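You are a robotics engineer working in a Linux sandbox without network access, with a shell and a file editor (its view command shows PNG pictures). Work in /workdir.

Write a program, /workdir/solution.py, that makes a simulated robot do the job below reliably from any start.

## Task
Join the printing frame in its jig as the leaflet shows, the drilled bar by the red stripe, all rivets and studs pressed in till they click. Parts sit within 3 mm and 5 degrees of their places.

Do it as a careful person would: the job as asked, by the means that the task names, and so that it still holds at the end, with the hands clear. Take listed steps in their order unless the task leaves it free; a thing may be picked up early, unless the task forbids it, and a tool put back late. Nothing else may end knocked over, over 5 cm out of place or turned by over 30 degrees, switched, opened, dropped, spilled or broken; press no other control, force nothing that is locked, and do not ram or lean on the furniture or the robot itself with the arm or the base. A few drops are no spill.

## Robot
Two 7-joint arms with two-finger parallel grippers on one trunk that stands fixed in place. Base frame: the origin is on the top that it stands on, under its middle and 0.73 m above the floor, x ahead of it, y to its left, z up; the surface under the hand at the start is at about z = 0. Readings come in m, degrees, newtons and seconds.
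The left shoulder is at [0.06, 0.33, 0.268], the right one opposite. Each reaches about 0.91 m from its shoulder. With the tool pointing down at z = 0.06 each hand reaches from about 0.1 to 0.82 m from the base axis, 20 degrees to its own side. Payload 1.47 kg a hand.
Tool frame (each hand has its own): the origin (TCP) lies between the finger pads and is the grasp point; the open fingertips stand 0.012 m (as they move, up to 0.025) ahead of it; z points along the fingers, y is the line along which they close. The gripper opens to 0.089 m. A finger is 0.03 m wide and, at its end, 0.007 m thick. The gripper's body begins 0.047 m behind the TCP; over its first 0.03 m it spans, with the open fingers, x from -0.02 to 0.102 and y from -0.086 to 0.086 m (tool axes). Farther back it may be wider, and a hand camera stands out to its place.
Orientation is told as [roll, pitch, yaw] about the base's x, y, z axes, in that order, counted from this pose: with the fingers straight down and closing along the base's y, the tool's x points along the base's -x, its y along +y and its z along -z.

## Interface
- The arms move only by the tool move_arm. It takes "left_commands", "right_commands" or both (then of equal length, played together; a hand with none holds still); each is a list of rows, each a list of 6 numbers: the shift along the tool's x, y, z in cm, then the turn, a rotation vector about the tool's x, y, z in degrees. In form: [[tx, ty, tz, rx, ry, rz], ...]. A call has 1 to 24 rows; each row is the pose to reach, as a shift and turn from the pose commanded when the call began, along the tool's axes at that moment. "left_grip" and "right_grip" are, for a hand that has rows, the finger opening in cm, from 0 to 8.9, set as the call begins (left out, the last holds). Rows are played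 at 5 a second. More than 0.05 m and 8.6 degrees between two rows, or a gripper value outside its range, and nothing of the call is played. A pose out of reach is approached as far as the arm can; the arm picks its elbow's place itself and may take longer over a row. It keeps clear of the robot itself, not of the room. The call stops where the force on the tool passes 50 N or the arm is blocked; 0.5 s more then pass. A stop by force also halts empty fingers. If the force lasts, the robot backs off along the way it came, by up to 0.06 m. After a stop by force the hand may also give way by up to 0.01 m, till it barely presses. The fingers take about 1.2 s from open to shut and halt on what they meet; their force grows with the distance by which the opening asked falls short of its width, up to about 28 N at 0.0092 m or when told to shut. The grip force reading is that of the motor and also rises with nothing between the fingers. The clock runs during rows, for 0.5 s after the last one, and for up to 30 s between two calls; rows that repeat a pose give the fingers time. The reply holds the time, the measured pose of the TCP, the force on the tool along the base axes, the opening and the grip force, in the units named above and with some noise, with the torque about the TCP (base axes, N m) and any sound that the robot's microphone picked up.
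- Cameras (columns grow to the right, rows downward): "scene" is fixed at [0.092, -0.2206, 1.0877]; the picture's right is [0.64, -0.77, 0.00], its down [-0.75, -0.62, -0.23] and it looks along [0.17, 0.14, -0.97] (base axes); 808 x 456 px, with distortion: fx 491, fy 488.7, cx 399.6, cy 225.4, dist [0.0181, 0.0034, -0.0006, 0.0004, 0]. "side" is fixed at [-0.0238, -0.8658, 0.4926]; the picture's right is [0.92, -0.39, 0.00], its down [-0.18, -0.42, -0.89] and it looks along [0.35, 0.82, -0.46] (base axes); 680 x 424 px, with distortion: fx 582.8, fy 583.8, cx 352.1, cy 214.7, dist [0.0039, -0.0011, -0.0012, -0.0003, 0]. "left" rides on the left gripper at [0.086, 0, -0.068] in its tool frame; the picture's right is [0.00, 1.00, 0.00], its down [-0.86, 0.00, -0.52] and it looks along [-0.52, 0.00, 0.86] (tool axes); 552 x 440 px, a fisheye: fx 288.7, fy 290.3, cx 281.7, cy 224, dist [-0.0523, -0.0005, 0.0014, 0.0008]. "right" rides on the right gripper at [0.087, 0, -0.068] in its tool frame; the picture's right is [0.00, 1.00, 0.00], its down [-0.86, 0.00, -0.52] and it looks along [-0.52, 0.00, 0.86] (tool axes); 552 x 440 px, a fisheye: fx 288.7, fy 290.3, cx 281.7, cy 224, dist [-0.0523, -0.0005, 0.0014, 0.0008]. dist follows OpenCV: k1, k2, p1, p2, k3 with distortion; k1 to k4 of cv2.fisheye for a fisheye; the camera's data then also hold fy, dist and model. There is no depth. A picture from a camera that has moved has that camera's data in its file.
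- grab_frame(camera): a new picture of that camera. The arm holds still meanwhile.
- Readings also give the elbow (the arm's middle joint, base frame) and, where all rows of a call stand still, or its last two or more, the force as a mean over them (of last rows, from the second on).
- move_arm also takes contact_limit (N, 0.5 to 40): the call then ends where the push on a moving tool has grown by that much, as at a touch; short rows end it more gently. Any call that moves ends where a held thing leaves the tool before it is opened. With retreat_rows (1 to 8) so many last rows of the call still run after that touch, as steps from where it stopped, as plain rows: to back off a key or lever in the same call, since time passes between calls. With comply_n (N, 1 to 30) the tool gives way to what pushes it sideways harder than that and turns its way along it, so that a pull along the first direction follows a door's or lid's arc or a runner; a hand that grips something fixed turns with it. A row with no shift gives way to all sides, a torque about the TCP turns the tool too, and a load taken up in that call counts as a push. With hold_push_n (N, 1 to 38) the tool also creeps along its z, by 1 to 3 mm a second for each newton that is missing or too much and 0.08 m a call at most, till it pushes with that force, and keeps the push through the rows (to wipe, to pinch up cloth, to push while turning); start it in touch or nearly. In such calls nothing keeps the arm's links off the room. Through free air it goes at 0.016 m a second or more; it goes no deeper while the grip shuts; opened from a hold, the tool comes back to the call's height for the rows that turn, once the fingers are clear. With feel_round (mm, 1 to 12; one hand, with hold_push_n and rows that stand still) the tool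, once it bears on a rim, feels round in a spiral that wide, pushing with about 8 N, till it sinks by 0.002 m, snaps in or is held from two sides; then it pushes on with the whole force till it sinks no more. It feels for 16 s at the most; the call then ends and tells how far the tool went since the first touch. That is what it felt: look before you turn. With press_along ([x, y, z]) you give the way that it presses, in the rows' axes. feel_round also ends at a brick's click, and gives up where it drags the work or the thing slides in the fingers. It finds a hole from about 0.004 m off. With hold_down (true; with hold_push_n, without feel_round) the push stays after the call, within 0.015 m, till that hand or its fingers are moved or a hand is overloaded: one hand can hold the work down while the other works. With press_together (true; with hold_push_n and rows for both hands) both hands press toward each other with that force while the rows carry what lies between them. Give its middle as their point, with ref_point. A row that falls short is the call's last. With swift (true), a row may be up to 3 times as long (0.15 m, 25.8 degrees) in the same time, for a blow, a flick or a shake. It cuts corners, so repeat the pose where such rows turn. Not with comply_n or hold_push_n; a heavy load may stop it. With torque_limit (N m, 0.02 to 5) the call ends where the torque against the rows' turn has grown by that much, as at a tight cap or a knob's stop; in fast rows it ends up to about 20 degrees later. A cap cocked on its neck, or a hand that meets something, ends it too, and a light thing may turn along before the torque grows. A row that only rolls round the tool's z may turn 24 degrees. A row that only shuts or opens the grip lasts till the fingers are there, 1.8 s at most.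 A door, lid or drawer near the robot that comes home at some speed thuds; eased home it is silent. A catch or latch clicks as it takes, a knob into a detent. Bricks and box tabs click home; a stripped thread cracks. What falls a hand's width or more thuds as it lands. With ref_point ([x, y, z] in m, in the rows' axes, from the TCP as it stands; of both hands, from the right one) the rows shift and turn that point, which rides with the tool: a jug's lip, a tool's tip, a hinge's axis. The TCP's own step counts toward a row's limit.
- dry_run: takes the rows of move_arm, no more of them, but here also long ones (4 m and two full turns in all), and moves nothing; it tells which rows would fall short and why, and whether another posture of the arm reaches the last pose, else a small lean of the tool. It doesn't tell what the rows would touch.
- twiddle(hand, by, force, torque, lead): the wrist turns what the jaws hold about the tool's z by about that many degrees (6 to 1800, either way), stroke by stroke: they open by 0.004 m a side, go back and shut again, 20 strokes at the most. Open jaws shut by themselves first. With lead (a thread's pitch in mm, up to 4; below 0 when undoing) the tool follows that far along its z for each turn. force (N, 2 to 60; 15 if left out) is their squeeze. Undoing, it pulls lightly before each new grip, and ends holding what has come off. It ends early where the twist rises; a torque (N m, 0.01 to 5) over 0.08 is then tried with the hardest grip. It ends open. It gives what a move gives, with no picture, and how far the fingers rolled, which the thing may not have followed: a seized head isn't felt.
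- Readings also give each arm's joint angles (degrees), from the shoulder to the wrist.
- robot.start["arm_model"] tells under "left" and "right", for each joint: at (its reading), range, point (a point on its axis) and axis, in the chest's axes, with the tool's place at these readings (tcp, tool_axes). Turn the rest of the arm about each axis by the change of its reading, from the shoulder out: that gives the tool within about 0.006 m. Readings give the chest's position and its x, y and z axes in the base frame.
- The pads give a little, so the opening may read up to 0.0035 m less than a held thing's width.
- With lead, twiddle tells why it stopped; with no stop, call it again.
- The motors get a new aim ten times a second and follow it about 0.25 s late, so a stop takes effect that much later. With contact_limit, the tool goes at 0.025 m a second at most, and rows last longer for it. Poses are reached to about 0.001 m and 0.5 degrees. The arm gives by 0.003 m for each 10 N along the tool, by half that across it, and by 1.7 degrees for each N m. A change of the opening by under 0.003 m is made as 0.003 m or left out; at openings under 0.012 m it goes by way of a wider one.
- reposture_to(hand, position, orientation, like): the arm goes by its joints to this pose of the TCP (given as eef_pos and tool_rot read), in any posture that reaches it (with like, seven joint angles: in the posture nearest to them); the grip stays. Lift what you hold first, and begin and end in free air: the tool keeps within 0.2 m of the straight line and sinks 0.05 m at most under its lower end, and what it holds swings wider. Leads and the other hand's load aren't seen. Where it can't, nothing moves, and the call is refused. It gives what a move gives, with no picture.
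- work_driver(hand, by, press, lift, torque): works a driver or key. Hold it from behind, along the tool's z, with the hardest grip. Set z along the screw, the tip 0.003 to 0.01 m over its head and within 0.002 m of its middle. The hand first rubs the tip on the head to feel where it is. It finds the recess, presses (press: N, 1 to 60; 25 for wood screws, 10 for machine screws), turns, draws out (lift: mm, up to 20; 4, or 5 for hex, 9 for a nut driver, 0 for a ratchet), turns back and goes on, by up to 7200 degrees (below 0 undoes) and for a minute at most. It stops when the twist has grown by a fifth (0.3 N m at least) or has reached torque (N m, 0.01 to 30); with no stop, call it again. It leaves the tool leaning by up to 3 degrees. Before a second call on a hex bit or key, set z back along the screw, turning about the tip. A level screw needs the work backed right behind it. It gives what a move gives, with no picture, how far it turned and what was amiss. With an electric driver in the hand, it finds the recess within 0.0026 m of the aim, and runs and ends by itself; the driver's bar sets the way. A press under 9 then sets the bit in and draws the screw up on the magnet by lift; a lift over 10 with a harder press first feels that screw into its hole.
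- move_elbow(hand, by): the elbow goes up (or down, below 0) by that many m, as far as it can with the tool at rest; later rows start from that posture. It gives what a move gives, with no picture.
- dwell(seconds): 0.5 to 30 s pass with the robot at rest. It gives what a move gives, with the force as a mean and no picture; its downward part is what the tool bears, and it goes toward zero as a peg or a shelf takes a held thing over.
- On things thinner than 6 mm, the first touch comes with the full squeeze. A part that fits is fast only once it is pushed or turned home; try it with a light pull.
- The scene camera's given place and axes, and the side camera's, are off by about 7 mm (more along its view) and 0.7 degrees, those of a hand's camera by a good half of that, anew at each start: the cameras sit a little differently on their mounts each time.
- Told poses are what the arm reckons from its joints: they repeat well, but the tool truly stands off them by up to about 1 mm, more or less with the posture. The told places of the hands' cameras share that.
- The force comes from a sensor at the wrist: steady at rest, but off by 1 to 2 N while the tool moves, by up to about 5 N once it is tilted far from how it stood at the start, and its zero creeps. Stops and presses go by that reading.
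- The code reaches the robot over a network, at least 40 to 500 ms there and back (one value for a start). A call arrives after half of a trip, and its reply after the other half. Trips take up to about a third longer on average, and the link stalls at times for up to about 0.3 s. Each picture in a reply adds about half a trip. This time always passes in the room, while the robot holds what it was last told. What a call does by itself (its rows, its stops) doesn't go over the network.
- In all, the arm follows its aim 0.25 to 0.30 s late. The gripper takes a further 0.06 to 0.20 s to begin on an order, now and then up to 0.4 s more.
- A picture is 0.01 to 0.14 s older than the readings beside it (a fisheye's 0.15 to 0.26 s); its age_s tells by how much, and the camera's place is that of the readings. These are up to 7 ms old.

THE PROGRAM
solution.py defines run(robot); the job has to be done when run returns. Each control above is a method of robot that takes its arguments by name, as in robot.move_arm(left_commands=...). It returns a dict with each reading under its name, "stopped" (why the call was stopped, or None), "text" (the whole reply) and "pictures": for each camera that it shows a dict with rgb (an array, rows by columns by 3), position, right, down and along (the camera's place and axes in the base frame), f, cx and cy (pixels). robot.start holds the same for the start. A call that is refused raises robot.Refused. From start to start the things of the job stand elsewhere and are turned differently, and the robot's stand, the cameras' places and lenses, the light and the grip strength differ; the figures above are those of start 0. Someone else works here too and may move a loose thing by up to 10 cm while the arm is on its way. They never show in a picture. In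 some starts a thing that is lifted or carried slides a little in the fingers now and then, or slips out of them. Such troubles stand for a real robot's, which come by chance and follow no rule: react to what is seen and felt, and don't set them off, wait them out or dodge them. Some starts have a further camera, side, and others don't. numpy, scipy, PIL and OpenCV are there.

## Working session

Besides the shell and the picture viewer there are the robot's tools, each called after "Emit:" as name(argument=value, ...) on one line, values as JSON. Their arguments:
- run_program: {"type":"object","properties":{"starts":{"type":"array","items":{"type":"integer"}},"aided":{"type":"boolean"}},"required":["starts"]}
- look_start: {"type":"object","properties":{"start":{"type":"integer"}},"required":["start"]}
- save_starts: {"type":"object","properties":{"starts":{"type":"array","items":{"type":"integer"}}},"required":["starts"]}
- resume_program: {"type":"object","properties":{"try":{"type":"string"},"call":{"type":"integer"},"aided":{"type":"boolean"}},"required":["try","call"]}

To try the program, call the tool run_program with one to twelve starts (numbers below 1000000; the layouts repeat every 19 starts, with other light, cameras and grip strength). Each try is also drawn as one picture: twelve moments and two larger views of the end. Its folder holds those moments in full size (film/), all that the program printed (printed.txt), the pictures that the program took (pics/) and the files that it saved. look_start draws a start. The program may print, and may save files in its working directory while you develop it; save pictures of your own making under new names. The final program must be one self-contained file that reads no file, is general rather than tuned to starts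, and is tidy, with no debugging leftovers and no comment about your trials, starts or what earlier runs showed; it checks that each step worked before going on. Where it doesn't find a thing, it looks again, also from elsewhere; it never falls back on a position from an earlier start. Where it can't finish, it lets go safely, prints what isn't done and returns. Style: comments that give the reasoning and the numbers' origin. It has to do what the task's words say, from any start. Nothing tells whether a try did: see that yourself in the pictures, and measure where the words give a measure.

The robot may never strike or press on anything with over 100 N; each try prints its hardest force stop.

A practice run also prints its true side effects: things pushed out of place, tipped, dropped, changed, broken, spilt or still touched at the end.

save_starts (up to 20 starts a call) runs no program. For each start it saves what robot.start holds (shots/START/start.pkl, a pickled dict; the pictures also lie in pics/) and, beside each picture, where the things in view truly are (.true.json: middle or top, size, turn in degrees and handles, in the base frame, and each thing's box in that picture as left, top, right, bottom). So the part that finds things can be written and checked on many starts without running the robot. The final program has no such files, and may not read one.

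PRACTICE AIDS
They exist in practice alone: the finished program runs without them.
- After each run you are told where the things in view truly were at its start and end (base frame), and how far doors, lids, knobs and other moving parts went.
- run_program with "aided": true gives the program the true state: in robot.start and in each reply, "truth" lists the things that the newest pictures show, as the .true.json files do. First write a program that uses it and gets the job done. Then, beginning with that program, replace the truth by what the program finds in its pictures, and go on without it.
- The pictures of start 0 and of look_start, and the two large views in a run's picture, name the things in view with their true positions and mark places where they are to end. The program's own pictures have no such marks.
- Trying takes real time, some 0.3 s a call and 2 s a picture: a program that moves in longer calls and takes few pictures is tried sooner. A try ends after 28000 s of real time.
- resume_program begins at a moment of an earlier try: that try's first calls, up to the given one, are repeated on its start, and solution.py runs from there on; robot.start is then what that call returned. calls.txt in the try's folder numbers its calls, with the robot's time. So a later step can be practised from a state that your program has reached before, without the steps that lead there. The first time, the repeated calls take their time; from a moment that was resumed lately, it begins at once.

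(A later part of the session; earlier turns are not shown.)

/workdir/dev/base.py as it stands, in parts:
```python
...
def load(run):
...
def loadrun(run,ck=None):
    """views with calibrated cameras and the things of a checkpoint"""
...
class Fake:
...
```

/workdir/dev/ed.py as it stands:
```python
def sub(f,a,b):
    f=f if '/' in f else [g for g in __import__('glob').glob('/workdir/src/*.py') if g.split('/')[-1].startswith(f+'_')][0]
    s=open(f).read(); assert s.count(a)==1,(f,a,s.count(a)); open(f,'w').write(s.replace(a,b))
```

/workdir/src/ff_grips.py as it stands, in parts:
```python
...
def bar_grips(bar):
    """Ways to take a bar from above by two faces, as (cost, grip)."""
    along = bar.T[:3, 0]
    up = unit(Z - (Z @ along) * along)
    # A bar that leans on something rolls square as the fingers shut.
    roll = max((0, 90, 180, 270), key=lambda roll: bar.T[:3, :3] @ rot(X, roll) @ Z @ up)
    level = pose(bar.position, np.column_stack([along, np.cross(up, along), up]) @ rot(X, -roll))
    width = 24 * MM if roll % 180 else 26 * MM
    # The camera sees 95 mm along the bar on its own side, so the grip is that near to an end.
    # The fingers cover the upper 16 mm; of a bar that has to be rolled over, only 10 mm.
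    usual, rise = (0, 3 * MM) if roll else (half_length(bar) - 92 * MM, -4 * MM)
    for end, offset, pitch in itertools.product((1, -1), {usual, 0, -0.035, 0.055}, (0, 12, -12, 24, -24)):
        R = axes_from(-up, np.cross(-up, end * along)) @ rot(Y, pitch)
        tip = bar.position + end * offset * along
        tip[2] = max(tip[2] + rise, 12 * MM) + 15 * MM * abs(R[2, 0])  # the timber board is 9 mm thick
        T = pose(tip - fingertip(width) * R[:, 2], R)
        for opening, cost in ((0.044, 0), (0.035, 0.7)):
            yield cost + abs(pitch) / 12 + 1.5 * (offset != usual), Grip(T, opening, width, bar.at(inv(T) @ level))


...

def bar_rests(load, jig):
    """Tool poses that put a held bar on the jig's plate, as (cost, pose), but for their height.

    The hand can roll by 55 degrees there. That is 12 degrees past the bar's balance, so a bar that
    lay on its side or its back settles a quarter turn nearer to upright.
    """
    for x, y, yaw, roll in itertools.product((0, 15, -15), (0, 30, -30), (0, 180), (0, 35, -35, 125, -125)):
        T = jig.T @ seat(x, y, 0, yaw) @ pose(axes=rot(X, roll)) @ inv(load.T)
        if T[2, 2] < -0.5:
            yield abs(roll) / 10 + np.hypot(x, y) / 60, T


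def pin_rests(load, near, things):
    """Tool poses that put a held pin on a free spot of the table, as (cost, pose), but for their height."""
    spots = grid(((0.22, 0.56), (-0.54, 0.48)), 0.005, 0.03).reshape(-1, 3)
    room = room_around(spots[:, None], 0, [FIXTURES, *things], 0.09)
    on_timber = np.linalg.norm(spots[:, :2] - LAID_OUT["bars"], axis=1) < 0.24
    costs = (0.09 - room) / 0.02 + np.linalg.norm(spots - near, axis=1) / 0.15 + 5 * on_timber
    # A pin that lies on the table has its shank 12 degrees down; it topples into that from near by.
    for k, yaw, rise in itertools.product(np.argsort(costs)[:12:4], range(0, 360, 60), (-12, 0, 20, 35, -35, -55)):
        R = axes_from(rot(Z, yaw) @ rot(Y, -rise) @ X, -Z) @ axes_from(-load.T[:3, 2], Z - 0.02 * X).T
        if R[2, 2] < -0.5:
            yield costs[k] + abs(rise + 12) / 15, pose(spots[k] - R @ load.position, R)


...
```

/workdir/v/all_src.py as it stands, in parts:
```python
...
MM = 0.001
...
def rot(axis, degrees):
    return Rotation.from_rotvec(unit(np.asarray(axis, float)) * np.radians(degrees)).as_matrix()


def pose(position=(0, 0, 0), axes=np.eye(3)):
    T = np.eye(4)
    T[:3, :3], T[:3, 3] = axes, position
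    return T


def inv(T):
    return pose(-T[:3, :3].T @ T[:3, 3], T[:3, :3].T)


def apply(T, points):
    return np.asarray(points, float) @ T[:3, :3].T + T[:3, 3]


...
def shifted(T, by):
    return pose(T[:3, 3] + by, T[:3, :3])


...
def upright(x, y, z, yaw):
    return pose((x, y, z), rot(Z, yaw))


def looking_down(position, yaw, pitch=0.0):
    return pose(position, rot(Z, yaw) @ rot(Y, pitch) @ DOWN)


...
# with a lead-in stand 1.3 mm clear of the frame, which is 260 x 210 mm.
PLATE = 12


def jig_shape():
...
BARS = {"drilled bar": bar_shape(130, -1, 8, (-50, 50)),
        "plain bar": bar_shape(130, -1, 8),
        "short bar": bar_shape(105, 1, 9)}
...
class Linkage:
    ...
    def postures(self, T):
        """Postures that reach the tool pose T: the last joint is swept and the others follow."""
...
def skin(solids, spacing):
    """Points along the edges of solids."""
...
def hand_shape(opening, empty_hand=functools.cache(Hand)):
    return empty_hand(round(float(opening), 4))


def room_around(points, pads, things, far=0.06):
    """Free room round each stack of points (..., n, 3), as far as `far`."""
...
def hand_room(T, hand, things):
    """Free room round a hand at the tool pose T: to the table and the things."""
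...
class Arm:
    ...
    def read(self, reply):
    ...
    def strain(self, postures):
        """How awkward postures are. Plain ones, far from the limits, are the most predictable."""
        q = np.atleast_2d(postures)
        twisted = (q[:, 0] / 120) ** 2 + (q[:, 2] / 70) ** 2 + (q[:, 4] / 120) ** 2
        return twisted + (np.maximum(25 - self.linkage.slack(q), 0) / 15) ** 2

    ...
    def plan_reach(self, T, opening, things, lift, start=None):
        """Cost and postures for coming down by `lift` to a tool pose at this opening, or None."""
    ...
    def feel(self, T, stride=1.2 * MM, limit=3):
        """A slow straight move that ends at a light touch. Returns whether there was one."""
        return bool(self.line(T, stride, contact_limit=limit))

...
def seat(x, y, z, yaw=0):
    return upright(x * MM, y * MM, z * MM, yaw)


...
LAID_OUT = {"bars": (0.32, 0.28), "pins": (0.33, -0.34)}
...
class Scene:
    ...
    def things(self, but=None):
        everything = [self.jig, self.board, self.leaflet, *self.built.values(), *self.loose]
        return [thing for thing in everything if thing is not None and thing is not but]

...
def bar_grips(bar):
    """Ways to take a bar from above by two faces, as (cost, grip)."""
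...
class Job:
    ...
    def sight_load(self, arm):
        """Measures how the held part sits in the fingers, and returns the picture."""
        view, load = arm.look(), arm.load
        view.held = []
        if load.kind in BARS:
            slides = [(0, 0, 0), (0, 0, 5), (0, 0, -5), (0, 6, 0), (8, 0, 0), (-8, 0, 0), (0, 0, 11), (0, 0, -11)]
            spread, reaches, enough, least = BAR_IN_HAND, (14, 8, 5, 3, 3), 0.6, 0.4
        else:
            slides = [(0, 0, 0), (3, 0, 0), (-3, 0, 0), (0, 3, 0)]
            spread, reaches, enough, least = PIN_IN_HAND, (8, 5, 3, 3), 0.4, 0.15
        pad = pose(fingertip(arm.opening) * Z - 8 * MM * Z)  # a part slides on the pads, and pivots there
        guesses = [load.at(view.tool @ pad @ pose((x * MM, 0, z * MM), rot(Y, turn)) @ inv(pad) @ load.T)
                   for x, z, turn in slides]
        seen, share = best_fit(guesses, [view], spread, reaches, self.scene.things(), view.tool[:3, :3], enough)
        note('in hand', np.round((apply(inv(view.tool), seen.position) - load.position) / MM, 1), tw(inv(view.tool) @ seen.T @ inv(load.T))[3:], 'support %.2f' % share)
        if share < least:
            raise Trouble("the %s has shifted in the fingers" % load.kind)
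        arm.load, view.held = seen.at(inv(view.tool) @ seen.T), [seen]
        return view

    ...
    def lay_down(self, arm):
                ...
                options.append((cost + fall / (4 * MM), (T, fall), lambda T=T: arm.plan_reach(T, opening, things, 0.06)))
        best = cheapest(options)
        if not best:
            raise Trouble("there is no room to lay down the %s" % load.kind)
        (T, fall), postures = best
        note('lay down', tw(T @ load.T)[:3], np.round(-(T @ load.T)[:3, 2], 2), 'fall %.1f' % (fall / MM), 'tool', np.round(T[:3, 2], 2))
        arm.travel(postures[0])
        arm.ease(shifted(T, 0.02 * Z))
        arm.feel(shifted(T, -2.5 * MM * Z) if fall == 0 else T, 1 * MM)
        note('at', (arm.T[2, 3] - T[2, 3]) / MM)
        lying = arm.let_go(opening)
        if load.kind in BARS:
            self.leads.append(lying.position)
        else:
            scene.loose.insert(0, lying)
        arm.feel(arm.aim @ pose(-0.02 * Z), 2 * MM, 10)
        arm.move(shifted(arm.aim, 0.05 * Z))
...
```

```bash
cd /workdir && cat dev/t17.py | head -60; sed -n 160,182p runs/011_start12/trace.txt | cut -c1-250; cat src/c_kin.py
```

```text
exec(open('/workdir/dev/base.py').read())
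st,V,sc=loadrun('010_start6',649)
P=np.array([0.425,-0.132,0.02])
ims=[]
def ratio(v,P,s=420):
    c=v.colour; b=(c[...,2]+0.01)/(c[...,0]+0.01)
    m=cv2.applyColorMap(np.clip((b-0.8)/0.6*255,0,255).astype(np.uint8),cv2.COLORMAP_JET)
    m=cv2.resize(m,None,fx=3,fy=3); c=(v.project(P)+0.5)*3
    return cv2.getRectSubPix(m,(s,s),(float(c[0]),float(c[1])))
for k in (125,126,127,121): ims.append(ratio(V[k],P))
for run in ('010_start7','009_start0'):
    st,V,sc=loadrun(run); vs=V[-3:]+V[-6:-5] if run[2]=='0' else V[-4:]
    P=sc.place('first rivet')[:3,3]
    ims+=[ratio(v,P) for v in vs]
mosaic(ims,4)
  # 119 jig [0.5, -1.1, 0.2, -0.0, -0.1, -0.0] support 0.78
  # 119 built first short bar [0.1, 0.2, 0.0, -0.0, -0.0, -0.0] support 0.87
  # 119 ===== second short bar 1 t=214
  # 119 take short bar [-0.0, -0.0, 28.0] [ 0. -1.  0.] opening 44.0 tool [-0.  0. -1.]
  [120 move l t=216/269 p=[294.1, -128.7, 114.4] r=[0.0, 0.5, 0.0] F=[-0.3, -0.5, 0.3] w=43.9/0 q=[46, 18, 18, 115, -7, 48, -112] {'left_grip': 4.4} ] err=[0.1, 0.5, -0.0, -0.2, 0.1, 0.2]
  [121 repo l t=222/273 p=[257.7, 436.4, 110.1] r=[-0.2, 0.1, -0.3] F=[-0.6, -0.6, 0.4] w=43.9/0 q=[-39, -44, 13, 173, 11, 51, 143] dq=1  ]
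  [122 dwel r t=223/273 p=[330.5, -439.2, 259.7] r=[0.0, -0.1, -60.0] F=[-0.4, 0.0, 0.5] w=88.8/0 q=[-17, -37, -4, 144, -3, 73, -139] {'seconds': 0.5} ]
  [123 picture 27 left]
  # 123 below [-0.7 -1.3  1.2] [-0.2, -0.2, -0.0] support 0.92
  [124 move l t=226/276 p=[257.0, 434.7, 68.0] r=[-0.2, 0.1, -0.3] F=[-0.1, -0.4, 0.4] w=43.9/0 q=[-38, -35, 14, 177, 13, 39, 143] {'contact_limit': 8} ] err=[-0.1, -0.1, 0.2, -0.2, 0.1, -0.2]
  [125 move l t=230/279 p=[257.2, 435.1, 40.0] r=[-0.2, 0.1, -0.3] F=[-0.2, -0.3, 0.4] w=43.9/0 q=[-38, -26, 15, 178, 14, 28, 143] {'contact_limit': 3} ] err=[0.1, 0.3, 0.2, -0.2, 0.1, -0.2]
  [126 move l t=232/280 p=[257.3, 435.2, 40.0] r=[-0.2, 0.1, -0.3] F=[-0.5, -0.7, 0.4] w=24.0/28 q=[-38, -26, 15, 178, 14, 28, 143] {'left_grip': 0} ] err=[0.2, 0.4, 0.2, -0.2, 0.1, -0.2]
  # 126 width 24.0 of 24.0
  [127 move l t=233/282 p=[257.3, 434.6, 65.0] r=[-0.2, 0.1, -0.4] F=[0.0, -0.3, -0.4] w=24.0/28 q=[-38, -34, 14, 177, 14, 37, 143] {'contact_limit': 30} ] err=[0.2, -0.2, 0.2, -0.2, 0.1, -0.3]
  [128 move l t=234/283 p=[256.9, 434.4, 109.8] r=[-0.2, 0.1, -0.3] F=[-0.1, -0.2, 0.1] w=24.0/29 q=[-39, -45, 13, 173, 12, 52, 143]  ] err=[-0.2, -0.4, -0.0, -0.2, 0.1, -0.2]
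  # 128 lay down [308.2, 4.0, 29.5] [-0.82  0.    0.57] fall 0.0 tool [-0.57  0.   -0.82]
  [129 repo l t=237/286 p=[324.3, 2.8, 112.3] r=[-34.8, -0.1, -90.0] F=[0.1, -0.8, -0.7] w=24.0/28 q=[28, 20, 13, 113, 18, 76, 122] dq=0  ]
  [130 move l t=239/289 p=[324.4, 3.7, 72.6] r=[-34.9, -0.2, -90.1] F=[-0.3, -0.8, -0.6] w=24.0/28 q=[28, 24, 13, 114, 18, 70, 120] {'contact_limit': 8} ] err=[0.1, -0.2, -0.0, -0.2, -0.1, -0.1]
  [131 move l t=244/295 p=[324.2, 3.8, 51.8] r=[-34.9, 0.0, -90.1] F=[0.0, -0.5, 0.9] w=24.0/28 q=[28, 27, 13, 114, 18, 68, 120] {'contact_limit': 3} stopped in row 23 (left hand): touch] err=[-0.1, -0.1, 0.0, -0.0, -0.1, -0.1]
  # 131 at -0.8213383798869739
  [132 move l t=246/298 p=[324.2, 3.8, 51.8] r=[-34.9, 0.0, -90.1] F=[-0.1, -0.4, 0.2] w=28.1/0 q=[28, 27, 13, 114, 18, 68, 120] {'left_grip': 2.8} ] err=[-0.1, -0.1, 0.0, -0.0, -0.1, -0.1]
  [133 move l t=249/301 p=[335.9, 3.7, 68.3] r=[-34.9, 0.0, -90.1] F=[-0.4, -0.4, 0.1] w=28.1/0 q=[28, 26, 12, 112, 17, 71, 120] {'contact_limit': 10} ] err=[0.1, -0.2, 0.1, -0.0, -0.1, -0.1]
  [134 move l t=250/302 p=[335.9, 3.9, 118.2] r=[-34.8, -0.1, -90.1] F=[-0.4, -0.5, 0.0] w=28.1/0 q=[28, 21, 12, 110, 18, 77, 122]  ] err=[0.1, 0.0, 0.0, -0.1, -0.2, -0.1]


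# ---------------------------------------------------------------------------
# The arms: kinematics and the room that they take up
# ---------------------------------------------------------------------------

# Links as robot.start["arm_model"] gives them with all joints at zero. The joints then turn
# about z, y, z, y, z, y, z; the left arm counts the turns about z the other way.
UPPER_ARM = np.array([0.0525, 0, 0.293])
FOREARM = np.array([-0.0775, 0, 0.3425])
WRIST_TO_TCP = np.array([-0.076, 0, 0.2468])
FLANGE_TO_TOOL = np.diag([-1.0, -1.0, 1.0])

# Balls that cover the right arm's links, as the fixed cameras show them: (joint whose frame
# carries the ball, x, y, z, radius). The left arm is its mirror image.
LINK_BALLS = np.array(
    [(1, 0, y, 0, 0.07) for y in (-0.05, 0.05)]
    + [(2, 0, 0, z, 0.065) for z in (0.1, 0.17, 0.24)]
    + [(3, 0, y, 0, 0.064) for y in (-0.07, -0.03, 0.02)]
    + [(3, -0.06, -0.04, 0.05, 0.065), (3, -0.0775, 0, 0.1, 0.06), (3, -0.0775, 0, 0.16, 0.055)]
    + [(4, 0, -0.045, -0.13, 0.04), (4, 0, -0.085, -0.07, 0.04), (4, 0, -0.085, 0, 0.045)]
    + [(4, 0, y, 0, 0.048) for y in (-0.04, 0.01)]
    + [(5, -0.076, 0, z, 0.048) for z in (-0.035, 0.01, 0.06)]
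    + [(6, 0, 0, 0.11, 0.043)])


def turns(axis, radians):
    """A stack of rotations about y (axis 1) or z (axis 2)."""
    i, j = (2, 0) if axis == 1 else (0, 1)
    R = np.zeros(np.shape(radians) + (3, 3))
    R[..., axis, axis] = 1
    R[..., i, i] = R[..., j, j] = np.cos(radians)
    R[..., j, i] = np.sin(radians)
    R[..., i, j] = -np.sin(radians)
    return R


class Linkage:
    """One arm's joints. Postures are rows of seven angles in degrees, as the robot reads them."""

    def __init__(self, start, hand):
        model = start["arm_model"][hand]
        self.shoulder = np.array(model["point"][0]) + start["chest position"]
        self.limits = np.array(model["range"])
        self.sign = np.array([-1, 1, -1, 1, -1, 1, -1]) if hand == "left" else np.ones(7)

    def frames(self, q):
        """Origin and axes of each joint's frame, for a stack of postures."""
        q = np.radians(np.atleast_2d(q) * self.sign)
        R, axes = np.eye(3), []
        for i in range(7):
            R = R @ turns(2 - i % 2, q[:, i])
            axes.append(R)
        shoulder = np.tile(self.shoulder, (len(q), 1))
        elbow = shoulder + axes[2] @ UPPER_ARM
        wrist = elbow + axes[3] @ FOREARM
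        origins = [shoulder] * 3 + [elbow, wrist, wrist, wrist + axes[5][:, :, 0] * WRIST_TO_TCP[0]]
        return np.stack(origins, 1), np.stack(axes, 1)

    def tools(self, q):
        origins, axes = self.frames(q)
        T = np.tile(np.eye(4), (len(origins), 1, 1))
        T[:, :3, 3] = origins[:, 5] + axes[:, 5] @ WRIST_TO_TCP
        T[:, :3, :3] = axes[:, 6] @ FLANGE_TO_TOOL
        return T

    def balls(self, q):
        origins, axes = self.frames(q)
        k = LINK_BALLS[:, 0].astype(int)
        mirrored = LINK_BALLS[:, 1:4] * [1, self.sign[0], 1]
        return origins[:, k] + np.einsum("nkij,kj->nki", axes[:, k], mirrored)

    def slack(self, q):
        """Degrees left to the nearest joint limit."""
        return np.minimum(q - self.limits[:, 0], self.limits[:, 1] - q).min(-1)

    def postures(self, T):
        """Postures that reach the tool pose T: the last joint is swept and the others follow."""
        q7 = np.radians(np.arange(-174, 175, 1.5))
        R6 = T[:3, :3] @ FLANGE_TO_TOOL @ turns(2, -q7)
        reach = T[:3, 3] - R6 @ WRIST_TO_TCP - self.shoulder
        a, b = np.linalg.norm(UPPER_ARM), np.linalg.norm(FOREARM)
        bend = ((reach ** 2).sum(1) - a * a - b * b) / (2 * a * b)
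        q4 = np.arccos(np.clip(bend, -1, 1)) + np.radians(angle(UPPER_ARM, FOREARM))
        R4 = turns(1, q4)
        # The elbow swings round the line from shoulder to wrist till the axes of the fifth
        # and the sixth joint are square to each other.
        line, local_line = unit(reach), unit(UPPER_ARM + R4 @ FOREARM)
        local_across = np.cross(Y, local_line)
        along, across = (R4[:, :, 2] * local_line).sum(1), (R4[:, :, 2] * local_across).sum(1)
        slant = (R6[:, :, 1] * line).sum(1)
        side = R6[:, :, 1] - slant[:, None] * line
        swing = -along * slant / (across * np.linalg.norm(side, axis=1) + 1e-12)
        possible = (np.abs(bend) < 0.97) & (np.abs(swing) <= 1)
        local = np.stack([local_line, local_across, np.cross(local_line, local_across)], 1)
        found = []
        for way in (1, -1):
            sine = way * np.sqrt(np.clip(1 - swing ** 2, 0, 1))
            n = swing[:, None] * unit(side) + sine[:, None] * np.cross(line, unit(side))
            R3 = np.stack([line, n, np.cross(line, n)], 2) @ local
            rest = np.swapaxes(R3 @ R4, 1, 2) @ R6
            q5, q6 = np.arctan2(-rest[:, 0, 1], rest[:, 1, 1]), np.arctan2(-rest[:, 2, 0], rest[:, 2, 2])
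            for lean in (1, -1):
                q1 = np.arctan2(lean * R3[:, 1, 2], lean * R3[:, 0, 2])
                q2 = lean * np.arccos(np.clip(R3[:, 2, 2], -1, 1))
                q3 = np.arctan2(lean * R3[:, 2, 1], -lean * R3[:, 2, 0])
                found.append(np.column_stack([q1, q2, q3, q4, q5, q6, q7])[possible])
        q = np.degrees(np.vstack(found)) * self.sign
        return q[self.slack(q) > 0]

    def follow(self, q, T):
        """The posture at T that the least joint motion leads to from q, as in a row of move_arm."""
        q = np.array(q, float)
        for _ in range(30):
            origins, axes = (part[0] for part in self.frames(q))
            tcp = origins[5] + axes[5] @ WRIST_TO_TCP
            turn = Rotation.from_matrix(T[:3, :3] @ (axes[6] @ FLANGE_TO_TOOL).T).as_rotvec()
            error = np.r_[T[:3, 3] - tcp, 0.3 * turn]
            if np.linalg.norm(error) < 0.1 * MM:
                return q
            spin = np.array([axes[i][:, 2 - i % 2] for i in range(7)])
            J = np.vstack([np.cross(spin, tcp - origins).T, 0.3 * spin.T])
            step = J.T @ np.linalg.solve(J @ J.T + 1e-4 * np.eye(6), error)
            q += np.degrees(step * min(1, 0.15 / np.abs(step).max())) * self.sign
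        return None
```

View /workdir/runs/011_start12/film/05_264s.png

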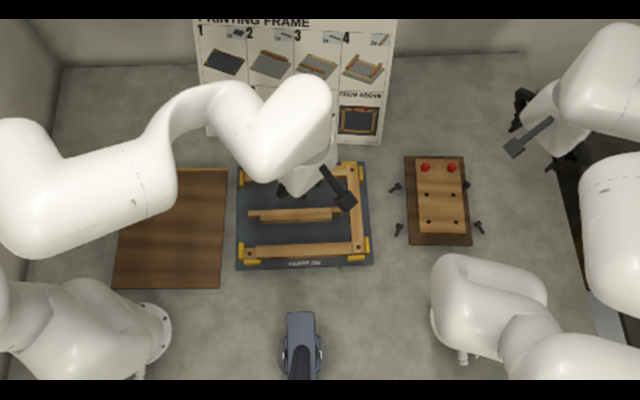

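```bash
cd /workdir && cat >> dev/base.py <<'EOF'
def ckjob(run,ck):
    """a Job at a checkpoint, with both arms parked"""
    st,V,sc=loadrun(run,ck); F=Fake.__new__(Fake); F.start=st; job=Job(F); vars(job.scene).update(vars(sc))
    for a in job.arms:
        T=looking_down((0.33,0.44*a.side,0.26),120*a.side); q=a.linkage.postures(T); a.q=q[a.strain(q).argmin()]; a.T=a.aim=T
    return job,V
EOF
cat > dev/t18.py <<'EOF'
exec(open('/workdir/dev/base.py').read())
job,V=ckjob('011_start12',119); sc=job.scene; arm=job.left
bar=sc.loose[0]; sc.loose=[]
grip=min(bar_grips(bar),key=lambda g:g[0])[1]; load=grip.load; things=sc.things()
opening=0.028
hand,part=hand_shape(opening).points,apply(load.T,skin(load.solids,10*MM))
for x,y,yaw,roll in itertools.product((0,-15),(0,30,-30,45,-45),(0,180),(35,-35)):
    T=sc.jig.T@seat(x,y,0,yaw)@pose(axes=rot(X,roll))@inv(load.T)
    if T[2,2]>-0.5: continue
    hl,pl=(apply(T,p)[:,2].min() for p in (hand,part)); T=shifted(T,(0.012-min(hl-1.2*MM,pl))*Z)
    r=arm.plan_reach(T,opening,things,0.06)
    print(x,y,yaw,roll,np.round(T[:3,2],2),'hand over part %.1f'%((hl-pl)/MM),'part room %.1f'%(room_around(apply(T,part)+8*MM*Z,0,things)/MM),'hand room %.1f'%(hand_room(T,hand_shape(opening),things)/MM),r and (round(r[0],2),np.round(r[1][1])))
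print('table')
for x,y,yaw,roll in itertools.product((0.3,0.4),(0.2,0.3),(0,90,180,270),(35,-35)):
    T=upright(x,y,0,yaw)@pose(axes=rot(X,roll))@inv(load.T)
    if T[2,2]>-0.5: continue
    hl,pl=(apply(T,p)[:,2].min() for p in (hand,part)); T=shifted(T,(0.009-min(hl-1.2*MM,pl))*Z)
    r=arm.plan_reach(T,opening,things,0.06)
    print(x,y,yaw,roll,np.round(T[:3,2],2),'part room %.1f'%(room_around(apply(T,part)+8*MM*Z,0,things)/MM),'hand room %.1f'%(hand_room(T,hand_shape(opening),things)/MM),r and (round(r[0],2),np.round(r[1][1])))
EOF
python dev/t18.py; python - <<'EOF'
import glob,json
for n in range(19):
    tr=[]
    for f in glob.glob(f'/workdir/shots/{n}/**/*.true.json',recursive=True):
        tr+=[t for t in json.load(open(f))['things'] if not any(t['centre']==u['centre'] for u in tr)]
    if n==12:
        for t in tr: print({k:v for k,v in t.items() if k not in('box',)})
    print(n,[(t['name'][:7],[round(1000*c) for c in t['centre']],[round(1000*c) for c in t['size']],round(t['yaw'])) for t in tr if 'timber' in t['name'] or ('bar' in t['name'] and abs(t['centre'][2]-0.021)>0.0005)])
EOF
```

```text
0 0 0 -35 [ 0.82 -0.   -0.57] hand over part 1.9 part room -1.2 hand room -9.9 None
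0 0 180 -35 [-0.82  0.   -0.57] hand over part 1.9 part room -1.2 hand room -10.2 None
0 30 0 -35 [ 0.82 -0.   -0.57] hand over part 1.9 part room -1.2 hand room -3.6 None
0 30 180 -35 [-0.82  0.   -0.57] hand over part 1.9 part room -1.2 hand room -7.2 None
0 -30 0 -35 [ 0.82 -0.   -0.57] hand over part 1.9 part room -1.2 hand room -6.4 None
0 -30 180 -35 [-0.82  0.   -0.57] hand over part 1.9 part room -1.2 hand room -3.6 None
0 45 0 -35 [ 0.82 -0.   -0.57] hand over part 1.9 part room -1.2 hand room 1.9 None
0 45 180 -35 [-0.82  0.   -0.57] hand over part 1.9 part room -1.2 hand room -11.9 None
0 -45 0 -35 [ 0.82 -0.   -0.57] hand over part 1.9 part room -1.2 hand room -11.9 None
0 -45 180 -35 [-0.82  0.   -0.57] hand over part 1.9 part room -1.2 hand room 1.9 (np.float64(0.93), array([ 29.,  39.,  11., 103.,  26.,  84., 117.]))
-15 0 0 -35 [ 0.82 -0.   -0.57] hand over part 1.9 part room 8.0 hand room -9.9 None
-15 0 180 -35 [-0.82  0.   -0.57] hand over part 1.9 part room 8.0 hand room -10.1 None
-15 30 0 -35 [ 0.82 -0.   -0.57] hand over part 1.9 part room 8.0 hand room -3.6 None
-15 30 180 -35 [-0.82  0.   -0.57] hand over part 1.9 part room 8.0 hand room -7.1 None
-15 -30 0 -35 [ 0.82 -0.   -0.57] hand over part 1.9 part room 8.0 hand room -6.5 None
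-15 -30 180 -35 [-0.82  0.   -0.57] hand over part 1.9 part room 8.0 hand room -3.6 None
-15 45 0 -35 [ 0.82 -0.   -0.57] hand over part 1.9 part room 8.0 hand room 1.9 None
-15 45 180 -35 [-0.82  0.   -0.57] hand over part 1.9 part room 8.0 hand room -11.9 None
-15 -45 0 -35 [ 0.82 -0.   -0.57] hand over part 1.9 part room 8.0 hand room -11.9 None
-15 -45 180 -35 [-0.82  0.   -0.57] hand over part 1.9 part room 8.0 hand room 1.9 (np.float64(0.86), array([ 29.,  38.,  10., 106.,  25.,  84., 115.]))
table
0.3 0.2 0 -35 [ 0.    0.82 -0.57] part room 43.7 hand room 4.9 (np.float64(0.74), array([ 44.,  23.,  11., 131., -32.,  79.,  78.]))
0.3 0.2 90 -35 [-0.82  0.   -0.57] part room 5.0 hand room 10.9 (np.float64(1.75), array([ 10.,  30.,   6., 118.,  11.,  85., 101.]))
0.3 0.2 180 -35 [-0.   -0.82 -0.57] part room 43.7 hand room 10.9 (np.float64(3.04), array([  -8.,   39.,  -21.,  148., -109.,  -65., -102.]))
0.3 0.2 270 -35 [ 0.82 -0.   -0.57] part room 5.0 hand room 10.9 None
0.3 0.3 0 -35 [ 0.    0.82 -0.57] part room 60.0 hand room 10.9 (np.float64(0.64), array([ 35.,  14.,   9., 147., -41.,  71.,  76.]))
0.3 0.3 90 -35 [-0.82  0.   -0.57] part room 56.3 hand room 10.9 (np.float64(0.54), array([  1.,  28.,   3., 122.,   2.,  85.,  93.]))
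0.3 0.3 180 -35 [-0.   -0.82 -0.57] part room 60.0 hand room 10.9 None
0.3 0.3 270 -35 [ 0.82 -0.   -0.57] part room 56.3 hand room 5.1 None
0.4 0.2 0 -35 [ 0.    0.82 -0.57] part room 25.3 hand room -7.7 None
0.4 0.2 90 -35 [-0.82  0.   -0.57] part room -1.3 hand room -12.2 None
0.4 0.2 180 -35 [-0.   -0.82 -0.57] part room 23.3 hand room 10.9 (np.float64(0.93), array([ -9.,  15.,  -1., 145.,  68.,  61., 112.]))
0.4 0.2 270 -35 [ 0.82 -0.   -0.57] part room -1.3 hand room 10.9 None
0.4 0.3 0 -35 [ 0.    0.82 -0.57] part room 60.0 hand room 10.9 (np.float64(0.72), array([ 31.,  23.,   4., 132., -47.,  72.,  69.]))
0.4 0.3 90 -35 [-0.82  0.   -0.57] part room 56.3 hand room 10.9 (np.float64(0.66), array([ 1., 42.,  2., 96.,  1., 97., 93.]))
0.4 0.3 180 -35 [-0.   -0.82 -0.57] part room 60.0 hand room 10.9 None
0.4 0.3 270 -35 [ 0.82 -0.   -0.57] part room 56.3 hand room 10.9 None
0 [('timber ', [312, 293, 9], [230, 280, 17], -92)]
1 [('timber ', [310, 240, 9], [230, 280, 17], -84)]
2 [('short b', [344, 359, 18], [210, 26, 24], 16), ('timber ', [308, 228, 9], [230, 280, 17], -88)]
3 [('short b', [268, 407, 20], [210, 26, 24], 16), ('timber ', [325, 291, 9], [230, 280, 17], -85)]
4 [('timber ', [338, 272, 9], [230, 280, 17], -114)]
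5 [('short b', [311, 416, 19], [210, 26, 24], 36), ('timber ', [287, 284, 9], [230, 280, 17], -85)]
6 [('timber ', [320, 264, 9], [230, 280, 17], -107)]
7 [('timber ', [336, 272, 9], [230, 280, 17], -81)]
8 []
9 [('timber ', [307, 314, 9], [230, 280, 17], -80)]
10 [('short b', [314, 367, 19], [210, 26, 24], -172), ('timber ', [373, 242, 9], [230, 280, 17], -92)]
11 [('timber ', [346, 231, 9], [230, 280, 17], -85)]
{'name': 'frame jig', 'centre': [0.308, -0.011, 0.015], 'size': [0.3, 0.25, 0.03], 'yaw': -90.0, 'tilt': 0, 'foot_top_z': [0.0, 0.03]}
{'name': 'short bar', 'centre': [0.257, 0.434, 0.013], 'size': [0.21, 0.026, 0.024], 'yaw': 180.0, 'tilt': 90, 'foot_top_z': [0.0, 0.026]}
{'name': 'drilled long bar', 'centre': [0.289, 0.311, 0.021], 'size': [0.26, 0.026, 0.024], 'yaw': -2.0, 'tilt': 0, 'foot_top_z': [0.009, 0.033]}
{'name': 'short bar', 'centre': [0.287, 0.253, 0.021], 'size': [0.21, 0.026, 0.024], 'yaw': -2.0, 'tilt': 0, 'foot_top_z': [0.009, 0.033]}
{'name': 'plain long bar', 'centre': [0.285, 0.195, 0.021], 'size': [0.26, 0.026, 0.024], 'yaw': -2.0, 'tilt': 0, 'foot_top_z': [0.009, 0.033]}
{'name': 'black push rivet', 'centre': [0.259, -0.222, 0.007], 'size': [0.016, 0.016, 0.031], 'yaw': -166.0, 'tilt': 78, 'foot_top_z': [-0.006, 0.019]}
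{'name': 'black push rivet', 'centre': [0.257, -0.406, 0.007], 'size': [0.016, 0.016, 0.031], 'yaw': -115.0, 'tilt': 78, 'foot_top_z': [-0.006, 0.019]}
{'name': 'black push rivet', 'centre': [0.361, -0.225, 0.007], 'size': [0.016, 0.016, 0.031], 'yaw': 43.0, 'tilt': 78, 'foot_top_z': [-0.008, 0.021]}
{'name': 'black push rivet', 'centre': [0.351, -0.383, 0.016], 'size': [0.016, 0.016, 0.031], 'yaw': 179.0, 'tilt': 78, 'foot_top_z': [0.003, 0.028]}
{'name': 'red register stud', 'centre': [0.397, -0.295, 0.036], 'size': [0.02, 0.02, 0.034], 'yaw': -94.0, 'tilt': 0, 'foot_top_z': [0.019, 0.053]}
{'name': 'red register stud', 'centre': [0.394, -0.354, 0.036], 'size': [0.02, 0.02, 0.034], 'yaw': -94.0, 'tilt': 0, 'foot_top_z': [0.019, 0.053]}
{'name': 'frame leaflet', 'centre': [0.594, -0.005, 0.133], 'size': [0.42, 0.193, 0.265], 'yaw': -96.0, 'tilt': 0, 'foot_top_z': [0.0, 0.265]}
{'name': 'rivet board', 'centre': [0.331, -0.32, 0.017], 'size': [0.14, 0.22, 0.033], 'yaw': -94.0, 'tilt': 0, 'foot_top_z': [0.0, 0.033]}
12 [('short b', [257, 434, 13], [210, 26, 24], 180)]
13 [('timber ', [299, 313, 9], [230, 280, 17], -81)]
14 [('timber ', [349, 216, 9], [230, 280, 17], -94)]
15 [('short b', [241, 417, 20], [210, 26, 24], 161), ('timber ', [307, 293, 9], [230, 280, 17], -91)]
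16 [('timber ', [291, 312, 9], [230, 280, 17], -101)]
17 []
18 [('short b', [315, 413, 19], [210, 26, 24], -150), ('timber ', [297, 283, 9], [230, 280, 17], -85)]
```

```bash
cd /workdir && python - <<'EOF'
exec(open('dev/ed.py').read())
s=open('src/ff_grips.py').read()
a=s.index('def bar_rests'); b=s.index('def pin_rests')
s=s[:a]+'''def bar_rests(load, jig):
    """Tool poses that put a held bar on the jig's plate or the timber board, as (cost, floor, pose).

    The hand can roll by 55 degrees there. That is 12 degrees past the bar's balance, so a bar that
    lay on its side or its back settles a quarter turn nearer to upright.
    """
    spots = [(np.hypot(x, y) / 60, jig.T @ seat(x, y, PLATE, yaw))
             for x, y, yaw in itertools.product((0, 15, -15), (0, 25, -25, 47, -47), (0, 180))]
    spots += [(0.5 + abs(y) / 100, pose((*LAID_OUT["bars"], 0)) @ seat(0, 0, TIMBER, yaw) @ seat(0, y, 0))
              for y, yaw in itertools.product((0, 30, -30, 60, -60), (0, 90, 180, 270))]
    for (cost, spot), roll in itertools.product(spots, (0, 35, -35, 125, -125)):
        T = spot @ pose(axes=rot(X, roll)) @ inv(load.T)
        if T[2, 2] < -0.5 and (roll == 0 or abs(T[2, 1]) > 0.8):
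            yield cost, spot[2, 3], T


'''+s[b:]
open('src/ff_grips.py','w').write(s)
sub('ff','''on a free spot of the table, as (cost, pose), but for their height."""''','''on a free spot of the table, as (cost, floor, pose)."""''')
sub('ff','''yield costs[k] + abs(rise + 12) / 15, pose(''','''yield costs[k] + abs(rise + 12) / 15, 0, pose(''')
sub('ff','''max(tip[2] + rise, 12 * MM) + 15 * MM * abs(R[2, 0])  # the timber board is 9 mm thick''','''max(tip[2] + rise, (TIMBER + 3) * MM) + 15 * MM * abs(R[2, 0])''')
sub('bb','''PLATE = 12
''','''PLATE = 12
TIMBER = 9  # the board on which the bars are laid out
''')
sub('g','''        if load.kind in BARS:
            floor, rests = PLATE * MM, bar_rests(load, scene.jig)
        else:
            floor, rests = 0, pin_rests(load, arm.T[:3, 3] * [1, 1, 0], things)
        options = []
        for cost, T in rests:''','''        if load.kind in BARS:
            rests = bar_rests(load, scene.jig)
        else:
            rests = pin_rests(load, arm.T[:3, 3] * [1, 1, 0], things)
        options = []
        for cost, floor, T in rests:''')
sub('g','''        arm.feel(shifted(T, -2.5 * MM * Z) if fall == 0 else T, 1 * MM)''','''        spare = (2.5 + TIMBER * (load.kind in BARS)) * MM  # the timber board may not reach that far
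        arm.feel(shifted(T, -spare * Z) if fall == 0 else T, 1 * MM)''')
EOF
grep -n "TROUBLE\|take \|survey\|width \|# [0-9]* pin\|below\|board\|down \|slid \|=====" runs/011_start14/trace.txt | cut -c1-230 | sed -n 1,110p
```

```text
1:  # 0 ===== drilled long bar 1 t=0
54:  # 47 survey [0.32 0.28 0.02] [('plain bar', [340.8, 128.2, 20.0, 0.0, 0.4, 176.4]), ('drilled bar', [348.1, 244.1, 19.7, 0.1, 0.6, 176.4]), ('short bar', [344.4, 185.9, 19.8, 0.1, 1.1, 176.4]), ('short bar', [352.0, 302.0, 19
55:  # 47 take drilled bar [-38.0, -0.0, 21.0] [-0. -0.  1.] opening 44.0 tool [-0.  0. -1.]
60:  # 51 below [ 0.4 -0.2  0.9] [0.2, 0.0, 0.0] support 0.93
64:  # 54 width 25.9 of 26.0
79:  # 64 down [0.2, 0.1, -0.5, -0.1, -0.3, -0.1]
81:  # 65 slid [0.2, 0.5, -0.1, -0.1, -0.2, -0.1]
89:  # 70 ===== plain long bar 1 t=132
90:  # 70 take plain bar [-38.0, 0.0, 21.0] [-0.  0.  1.] opening 44.0 tool [ 0. -0. -1.]
95:  # 74 below [0.3 0.4 0.3] [0.2, 0.2, 0.0] support 0.92
99:  # 77 width 25.9 of 26.0
114:  # 87 down [0.0, -0.5, 3.7, -0.0, -0.1, -0.1]
123:  # 93 down [0.5, 0.1, 14.2, -0.1, -0.1, -0.1]
132:  # 99 down [-1.0, -0.5, 2.0, -0.1, 0.4, -0.1]
134:  # 100 slid [-0.7, -0.6, 2.2, -0.1, 0.3, -0.1]
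142:  # 105 ===== first short bar 1 t=186
143:  # 105 take short bar [-13.0, 0.0, 21.0] [ 0. -0.  1.] opening 44.0 tool [-0.  0. -1.]
148:  # 109 below [0.2 0.  0.3] [-0.0, 0.3, 0.0] support 0.94
152:  # 112 width 25.9 of 26.0
167:  # 122 down [0.1, -0.7, 11.5, 0.1, -0.5, -0.1]
176:  # 128 down [0.9, -1.0, 10.3, -0.1, 0.3, -0.1]
185:  # 134 down [-1.6, -0.8, 21.7, -0.1, 0.5, -0.1]
194:  # 140 down [-0.6, 0.8, 11.3, -0.1, -0.3, -0.2]
196:  # 141 TROUBLE the first short bar doesn't go down into its place
197:  # 141 ===== first short bar 2 t=240
222:  # 159 down [-0.6, -0.8, 10.2, -0.2, 0.1, -0.3]
231:  # 165 down [0.7, -0.9, 10.2, -0.1, 0.3, -0.3]
240:  # 171 down [-1.3, -1.4, 21.4, -0.2, 0.5, -0.2]
249:  # 177 down [0.0, 0.5, 11.1, 0.1, -0.4, -0.2]
251:  # 178 TROUBLE the first short bar doesn't go down into its place
252:  # 178 ===== first short bar 3 t=296
265:  # 188 lay down [318.0, -81.7, 24.0] [ 0. -0. -1.] fall 0.0 tool [ 0.   -0.01 -1.  ]
273:  # 194 ===== first short bar 4 t=332
302:  # 217 survey [ 0.32 -0.08  0.02] [('short bar', [352.0, 302.0, 19.4, 0.2, 0.6, 176.4]), ('short bar', [318.8, -81.9, 23.5, -0.3, -0.5, 91.8])]
304:  # 218 take short bar [35.0, -0.0, 21.0] [0. 0. 1.] opening 44.0 tool [-0.  0. -1.]
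309:  # 222 below [-1.4 -0.7 -0.6] [0.4, 0.1, -0.0] support 0.93
313:  # 225 width 25.9 of 26.0
328:  # 235 down [0.3, 0.5, 4.0, 0.0, 0.7, -0.2]
337:  # 241 down [1.7, 0.8, -0.6, -0.1, -0.2, -0.0]
339:  # 242 slid [1.7, 0.8, -0.6, -0.1, -0.2, -0.0]
347:  # 247 ===== second short bar 1 t=425
348:  # 247 take short bar [-13.0, -0.0, 21.0] [-0.  0.  1.] opening 44.0 tool [-0.  0. -1.]
353:  # 251 below [ 0.1 -0.4  1. ] [0.1, 0.1, 0.0] support 0.94
357:  # 254 width 25.9 of 26.0
372:  # 264 down [0.4, -1.3, -1.0, -0.2, -0.1, 0.0]
374:  # 265 slid [-0.3, -0.6, 0.9, -0.2, -0.2, 0.0]
382:  # 270 ===== first rivet 1 t=463
419:  # 293 survey [ 0.33 -0.34  0.02] [('stud', [465.3, -367.2, 32.5, -0.0, -0.0, 0.0]), ('stud', [464.2, -307.1, 32.5, 0.0, -0.0, 0.0]), ('rivet', [333.9, -309.5, 32.7, -0.0, -0.0, -0.0]), ('rivet', [374.8, -242.0, 7.0, 39.4, -8
429:  # 302 board [-0.1, 0.2, -0.6, -0.2, 0.0, 0.0] support 0.85
430:  # 302 pin [333.9, -309.5, 32.7] -> [333.5, -309.6, 32.7] [-0.  0. -1.] [0.72 0.  ]
431:  # 302 take rivet [0.0, 0.0, 26.3] [-0. -0.  1.] opening 26.7 tool [-0.  0. -1.]
437:  # 307 below [-0.  -0.3  0. ] [0.0, 0.0, -0.0] support 0.51
441:  # 310 width 15.5 of 15.7
477:  # 331 ===== second rivet 1 t=573
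487:  # 340 board [-0.5, 0.5, 0.2, -0.1, 0.2, -0.1] support 0.82
494:  # 340 TROUBLE a rivet isn't where it was
495:  # 340 ===== second rivet 2 t=588
530:  # 361 survey [ 0.37 -0.24  0.02] [('stud', [465.2, -367.4, 31.9, -0.0, -0.0, 0.0]), ('stud', [464.0, -307.3, 31.9, 0.0, -0.0, 0.0]), ('rivet', [328.8, -418.8, 8.6, -48.2, 114.9, -88.1]), ('rivet', [374.8, -242.2, 7.0, 40.7, 
540:  # 370 board [0.5, 0.3, -0.4, -0.2, -0.2, -0.0] support 0.81
550:  # 370 pin [328.8, -418.8, 8.6] -> [329.3, -419.1, 8.5] [-0.67  0.66  0.34] [0.47 0.46]
551:  # 370 take rivet [10.5, 5.6, 21.8] [ 0.   -0.99 -0.17] opening 42.9 tool [-0.13  0.12 -0.98]
557:  # 375 below [-1.   0.9  0.1] [-0.0, -0.0, -0.3] support 0.65
561:  # 378 width 31.1 of 31.9
564:  # 380 lay down [460.0, -510.0, 9.2] [ 0.5   0.87 -0.  ] fall 1.3 tool [-0.07 -0.15 -0.99]
574:  # 388 ===== second rivet 3 t=676
585:  # 397 pin [459.8, -509.9, 9.6] -> [462.4, -507.6, 7.4] [ 0.5   0.84 -0.2 ] [0.87 0.87]
586:  # 397 take rivet [-7.6, 0.0, 24.1] [-0.91 -0.    0.41] opening 26.7 tool [ 0.11  0.18 -0.98]
592:  # 402 below [-0.2  0.1  0.1] [0.0, -0.0, 0.0] support 0.77
596:  # 405 width 15.5 of 15.7
636:  # 429 ===== third rivet 1 t=748
646:  # 438 board [-1.0, 0.1, -0.1, 0.1, 0.3, -0.0] support 0.85
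653:  # 438 TROUBLE a rivet isn't where it was
654:  # 438 ===== third rivet 2 t=760
689:  # 459 survey [ 0.37 -0.24  0.02] [('stud', [465.3, -367.2, 31.5, -0.0, -0.0, 0.0]), ('stud', [464.0, -307.3, 31.3, -0.0, 0.0, -0.0]), ('rivet', [374.7, -242.1, 6.8, 45.5, -80.7, -102.9]), ('rivet', [348.7, -475.7, 7.2, -72.4
699:  # 468 board [-0.7, 0.6, -0.4, -0.3, 0.2, -0.0] support 0.83
706:  # 468 TROUBLE a rivet isn't where it was
707:  # 468 ===== third rivet 3 t=813
743:  # 489 survey [ 0.37 -0.24  0.02] [('stud', [465.3, -367.5, 32.3, -0.0, -0.0, -0.0]), ('stud', [464.2, -307.4, 31.8, 0.0, -0.0, -0.0]), ('rivet', [374.6, -242.1, 7.1, 40.0, -82.2, -97.4]), ('rivet', [348.7, -475.7, 7.2, -72.4
753:  # 498 board [-0.4, 0.7, -0.3, -0.1, 0.2, 0.0] support 0.85
760:  # 498 TROUBLE a rivet isn't where it was
761:  # 498 ===== third rivet 4 t=869
796:  # 519 survey [ 0.37 -0.24  0.02] [('stud', [465.2, -367.4, 31.2, -0.0, -0.0, 0.0]), ('stud', [464.2, -307.4, 32.0, -0.0, -0.0, -0.0]), ('rivet', [374.8, -242.1, 6.6, 41.6, -81.2, -99.6]), ('rivet', [348.7, -475.7, 7.2, -72.4
806:  # 528 board [-0.4, 0.6, -0.4, -0.2, 0.2, 0.0] support 0.85
813:  # 528 TROUBLE a rivet isn't where it was
814:  # 528 ===== third rivet 5 t=917
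849:  # 549 survey [ 0.37 -0.24  0.02] [('stud', [465.1, -367.3, 31.9, -0.0, -0.0, 0.0]), ('stud', [463.9, -307.3, 32.2, -0.0, 0.0, -0.0]), ('rivet', [374.6, -242.1, 7.2, 47.7, -79.6, -105.5]), ('rivet', [348.7, -475.7, 7.2, -72.4
859:  # 558 board [-0.5, 0.5, -0.5, -0.2, 0.2, 0.0] support 0.85
866:  # 558 TROUBLE a rivet isn't where it was
867:  # 558 ===== third rivet 6 t=973
903:  # 579 survey [ 0.37 -0.24  0.02] [('stud', [465.3, -367.5, 32.1, -0.0, -0.0, 0.0]), ('stud', [464.0, -307.4, 31.3, 0.0, 0.0, 0.0]), ('rivet', [374.7, -242.1, 6.8, 44.5, -81.1, -101.7]), ('rivet', [348.7, -475.7, 7.2, -72.4, 
913:  # 588 board [-0.5, 0.5, -0.3, -0.2, 0.1, 0.0] support 0.87
920:  # 588 TROUBLE a rivet isn't where it was
921:  # 588 ===== third rivet 7 t=1028
956:  # 609 survey [ 0.37 -0.24  0.02] [('stud', [465.2, -367.1, 31.1, 0.0, 0.0, 0.0]), ('stud', [464.1, -307.3, 31.6, -0.0, -0.0, 0.0]), ('rivet', [374.7, -242.0, 7.0, 42.8, -80.5, -101.1]), ('rivet', [348.7, -475.7, 7.2, -72.4, 
966:  # 618 board [-0.6, 0.6, -0.3, -0.3, 0.1, 0.0] support 0.85
973:  # 618 TROUBLE a rivet isn't where it was
974:  # 618 ===== third rivet 8 t=1080
1010:  # 639 survey [ 0.37 -0.24  0.02] [('stud', [465.0, -367.4, 30.9, -0.0, -0.0, 0.0]), ('stud', [464.0, -307.3, 32.0, -0.0, -0.0, -0.0]), ('rivet', [374.5, -242.1, 6.7, 39.5, -81.4, -98.4]), ('rivet', [348.7, -475.7, 7.2, -72.
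1020:  # 648 board [-0.7, 0.6, -0.5, -0.2, 0.3, 0.0] support 0.82
1027:  # 648 TROUBLE a rivet isn't where it was
1028:  # 648 ===== third rivet 9 t=1135
1064:  # 669 survey [ 0.37 -0.24  0.02] [('stud', [465.3, -367.3, 32.2, -0.0, -0.0, -0.0]), ('stud', [464.1, -307.2, 31.0, 0.0, -0.0, 0.0]), ('rivet', [374.7, -242.2, 6.8, 45.4, -80.6, -102.7]), ('rivet', [348.7, -475.7, 7.2, -72.
1074:  # 678 board [-0.6, 0.5, -0.4, -0.3, 0.1, 0.0] support 0.86
1086:  # 678 pin [374.7, -242.2, 6.8] -> [374.4, -242.5, 7.3] [ 0.82 -0.54 -0.21] [0.53 0.61]
1095:  # 685 ===== third rivet 10 t=1213
1105:  # 694 board [0.2, -0.2, 0.1, 0.0, 0.1, -0.0] support 0.86
1112:  # 694 TROUBLE a rivet isn't where it was
1113:  # 694 ===== third rivet 11 t=1225
1149:  # 715 survey [ 0.36 -0.25  0.02] [('stud', [465.1, -367.3, 31.2, -0.0, 0.0, 0.0]), ('stud', [463.9, -307.4, 30.9, -0.0, 0.0, -0.0]), ('rivet', [373.5, -244.3, 6.8, 49.0, -79.6, -103.1]), ('rivet', [348.7, -475.7, 7.2, -72.4
1159:  # 724 board [-0.5, 0.7, -0.4, -0.2, 0.2, 0.0] support 0.83
```

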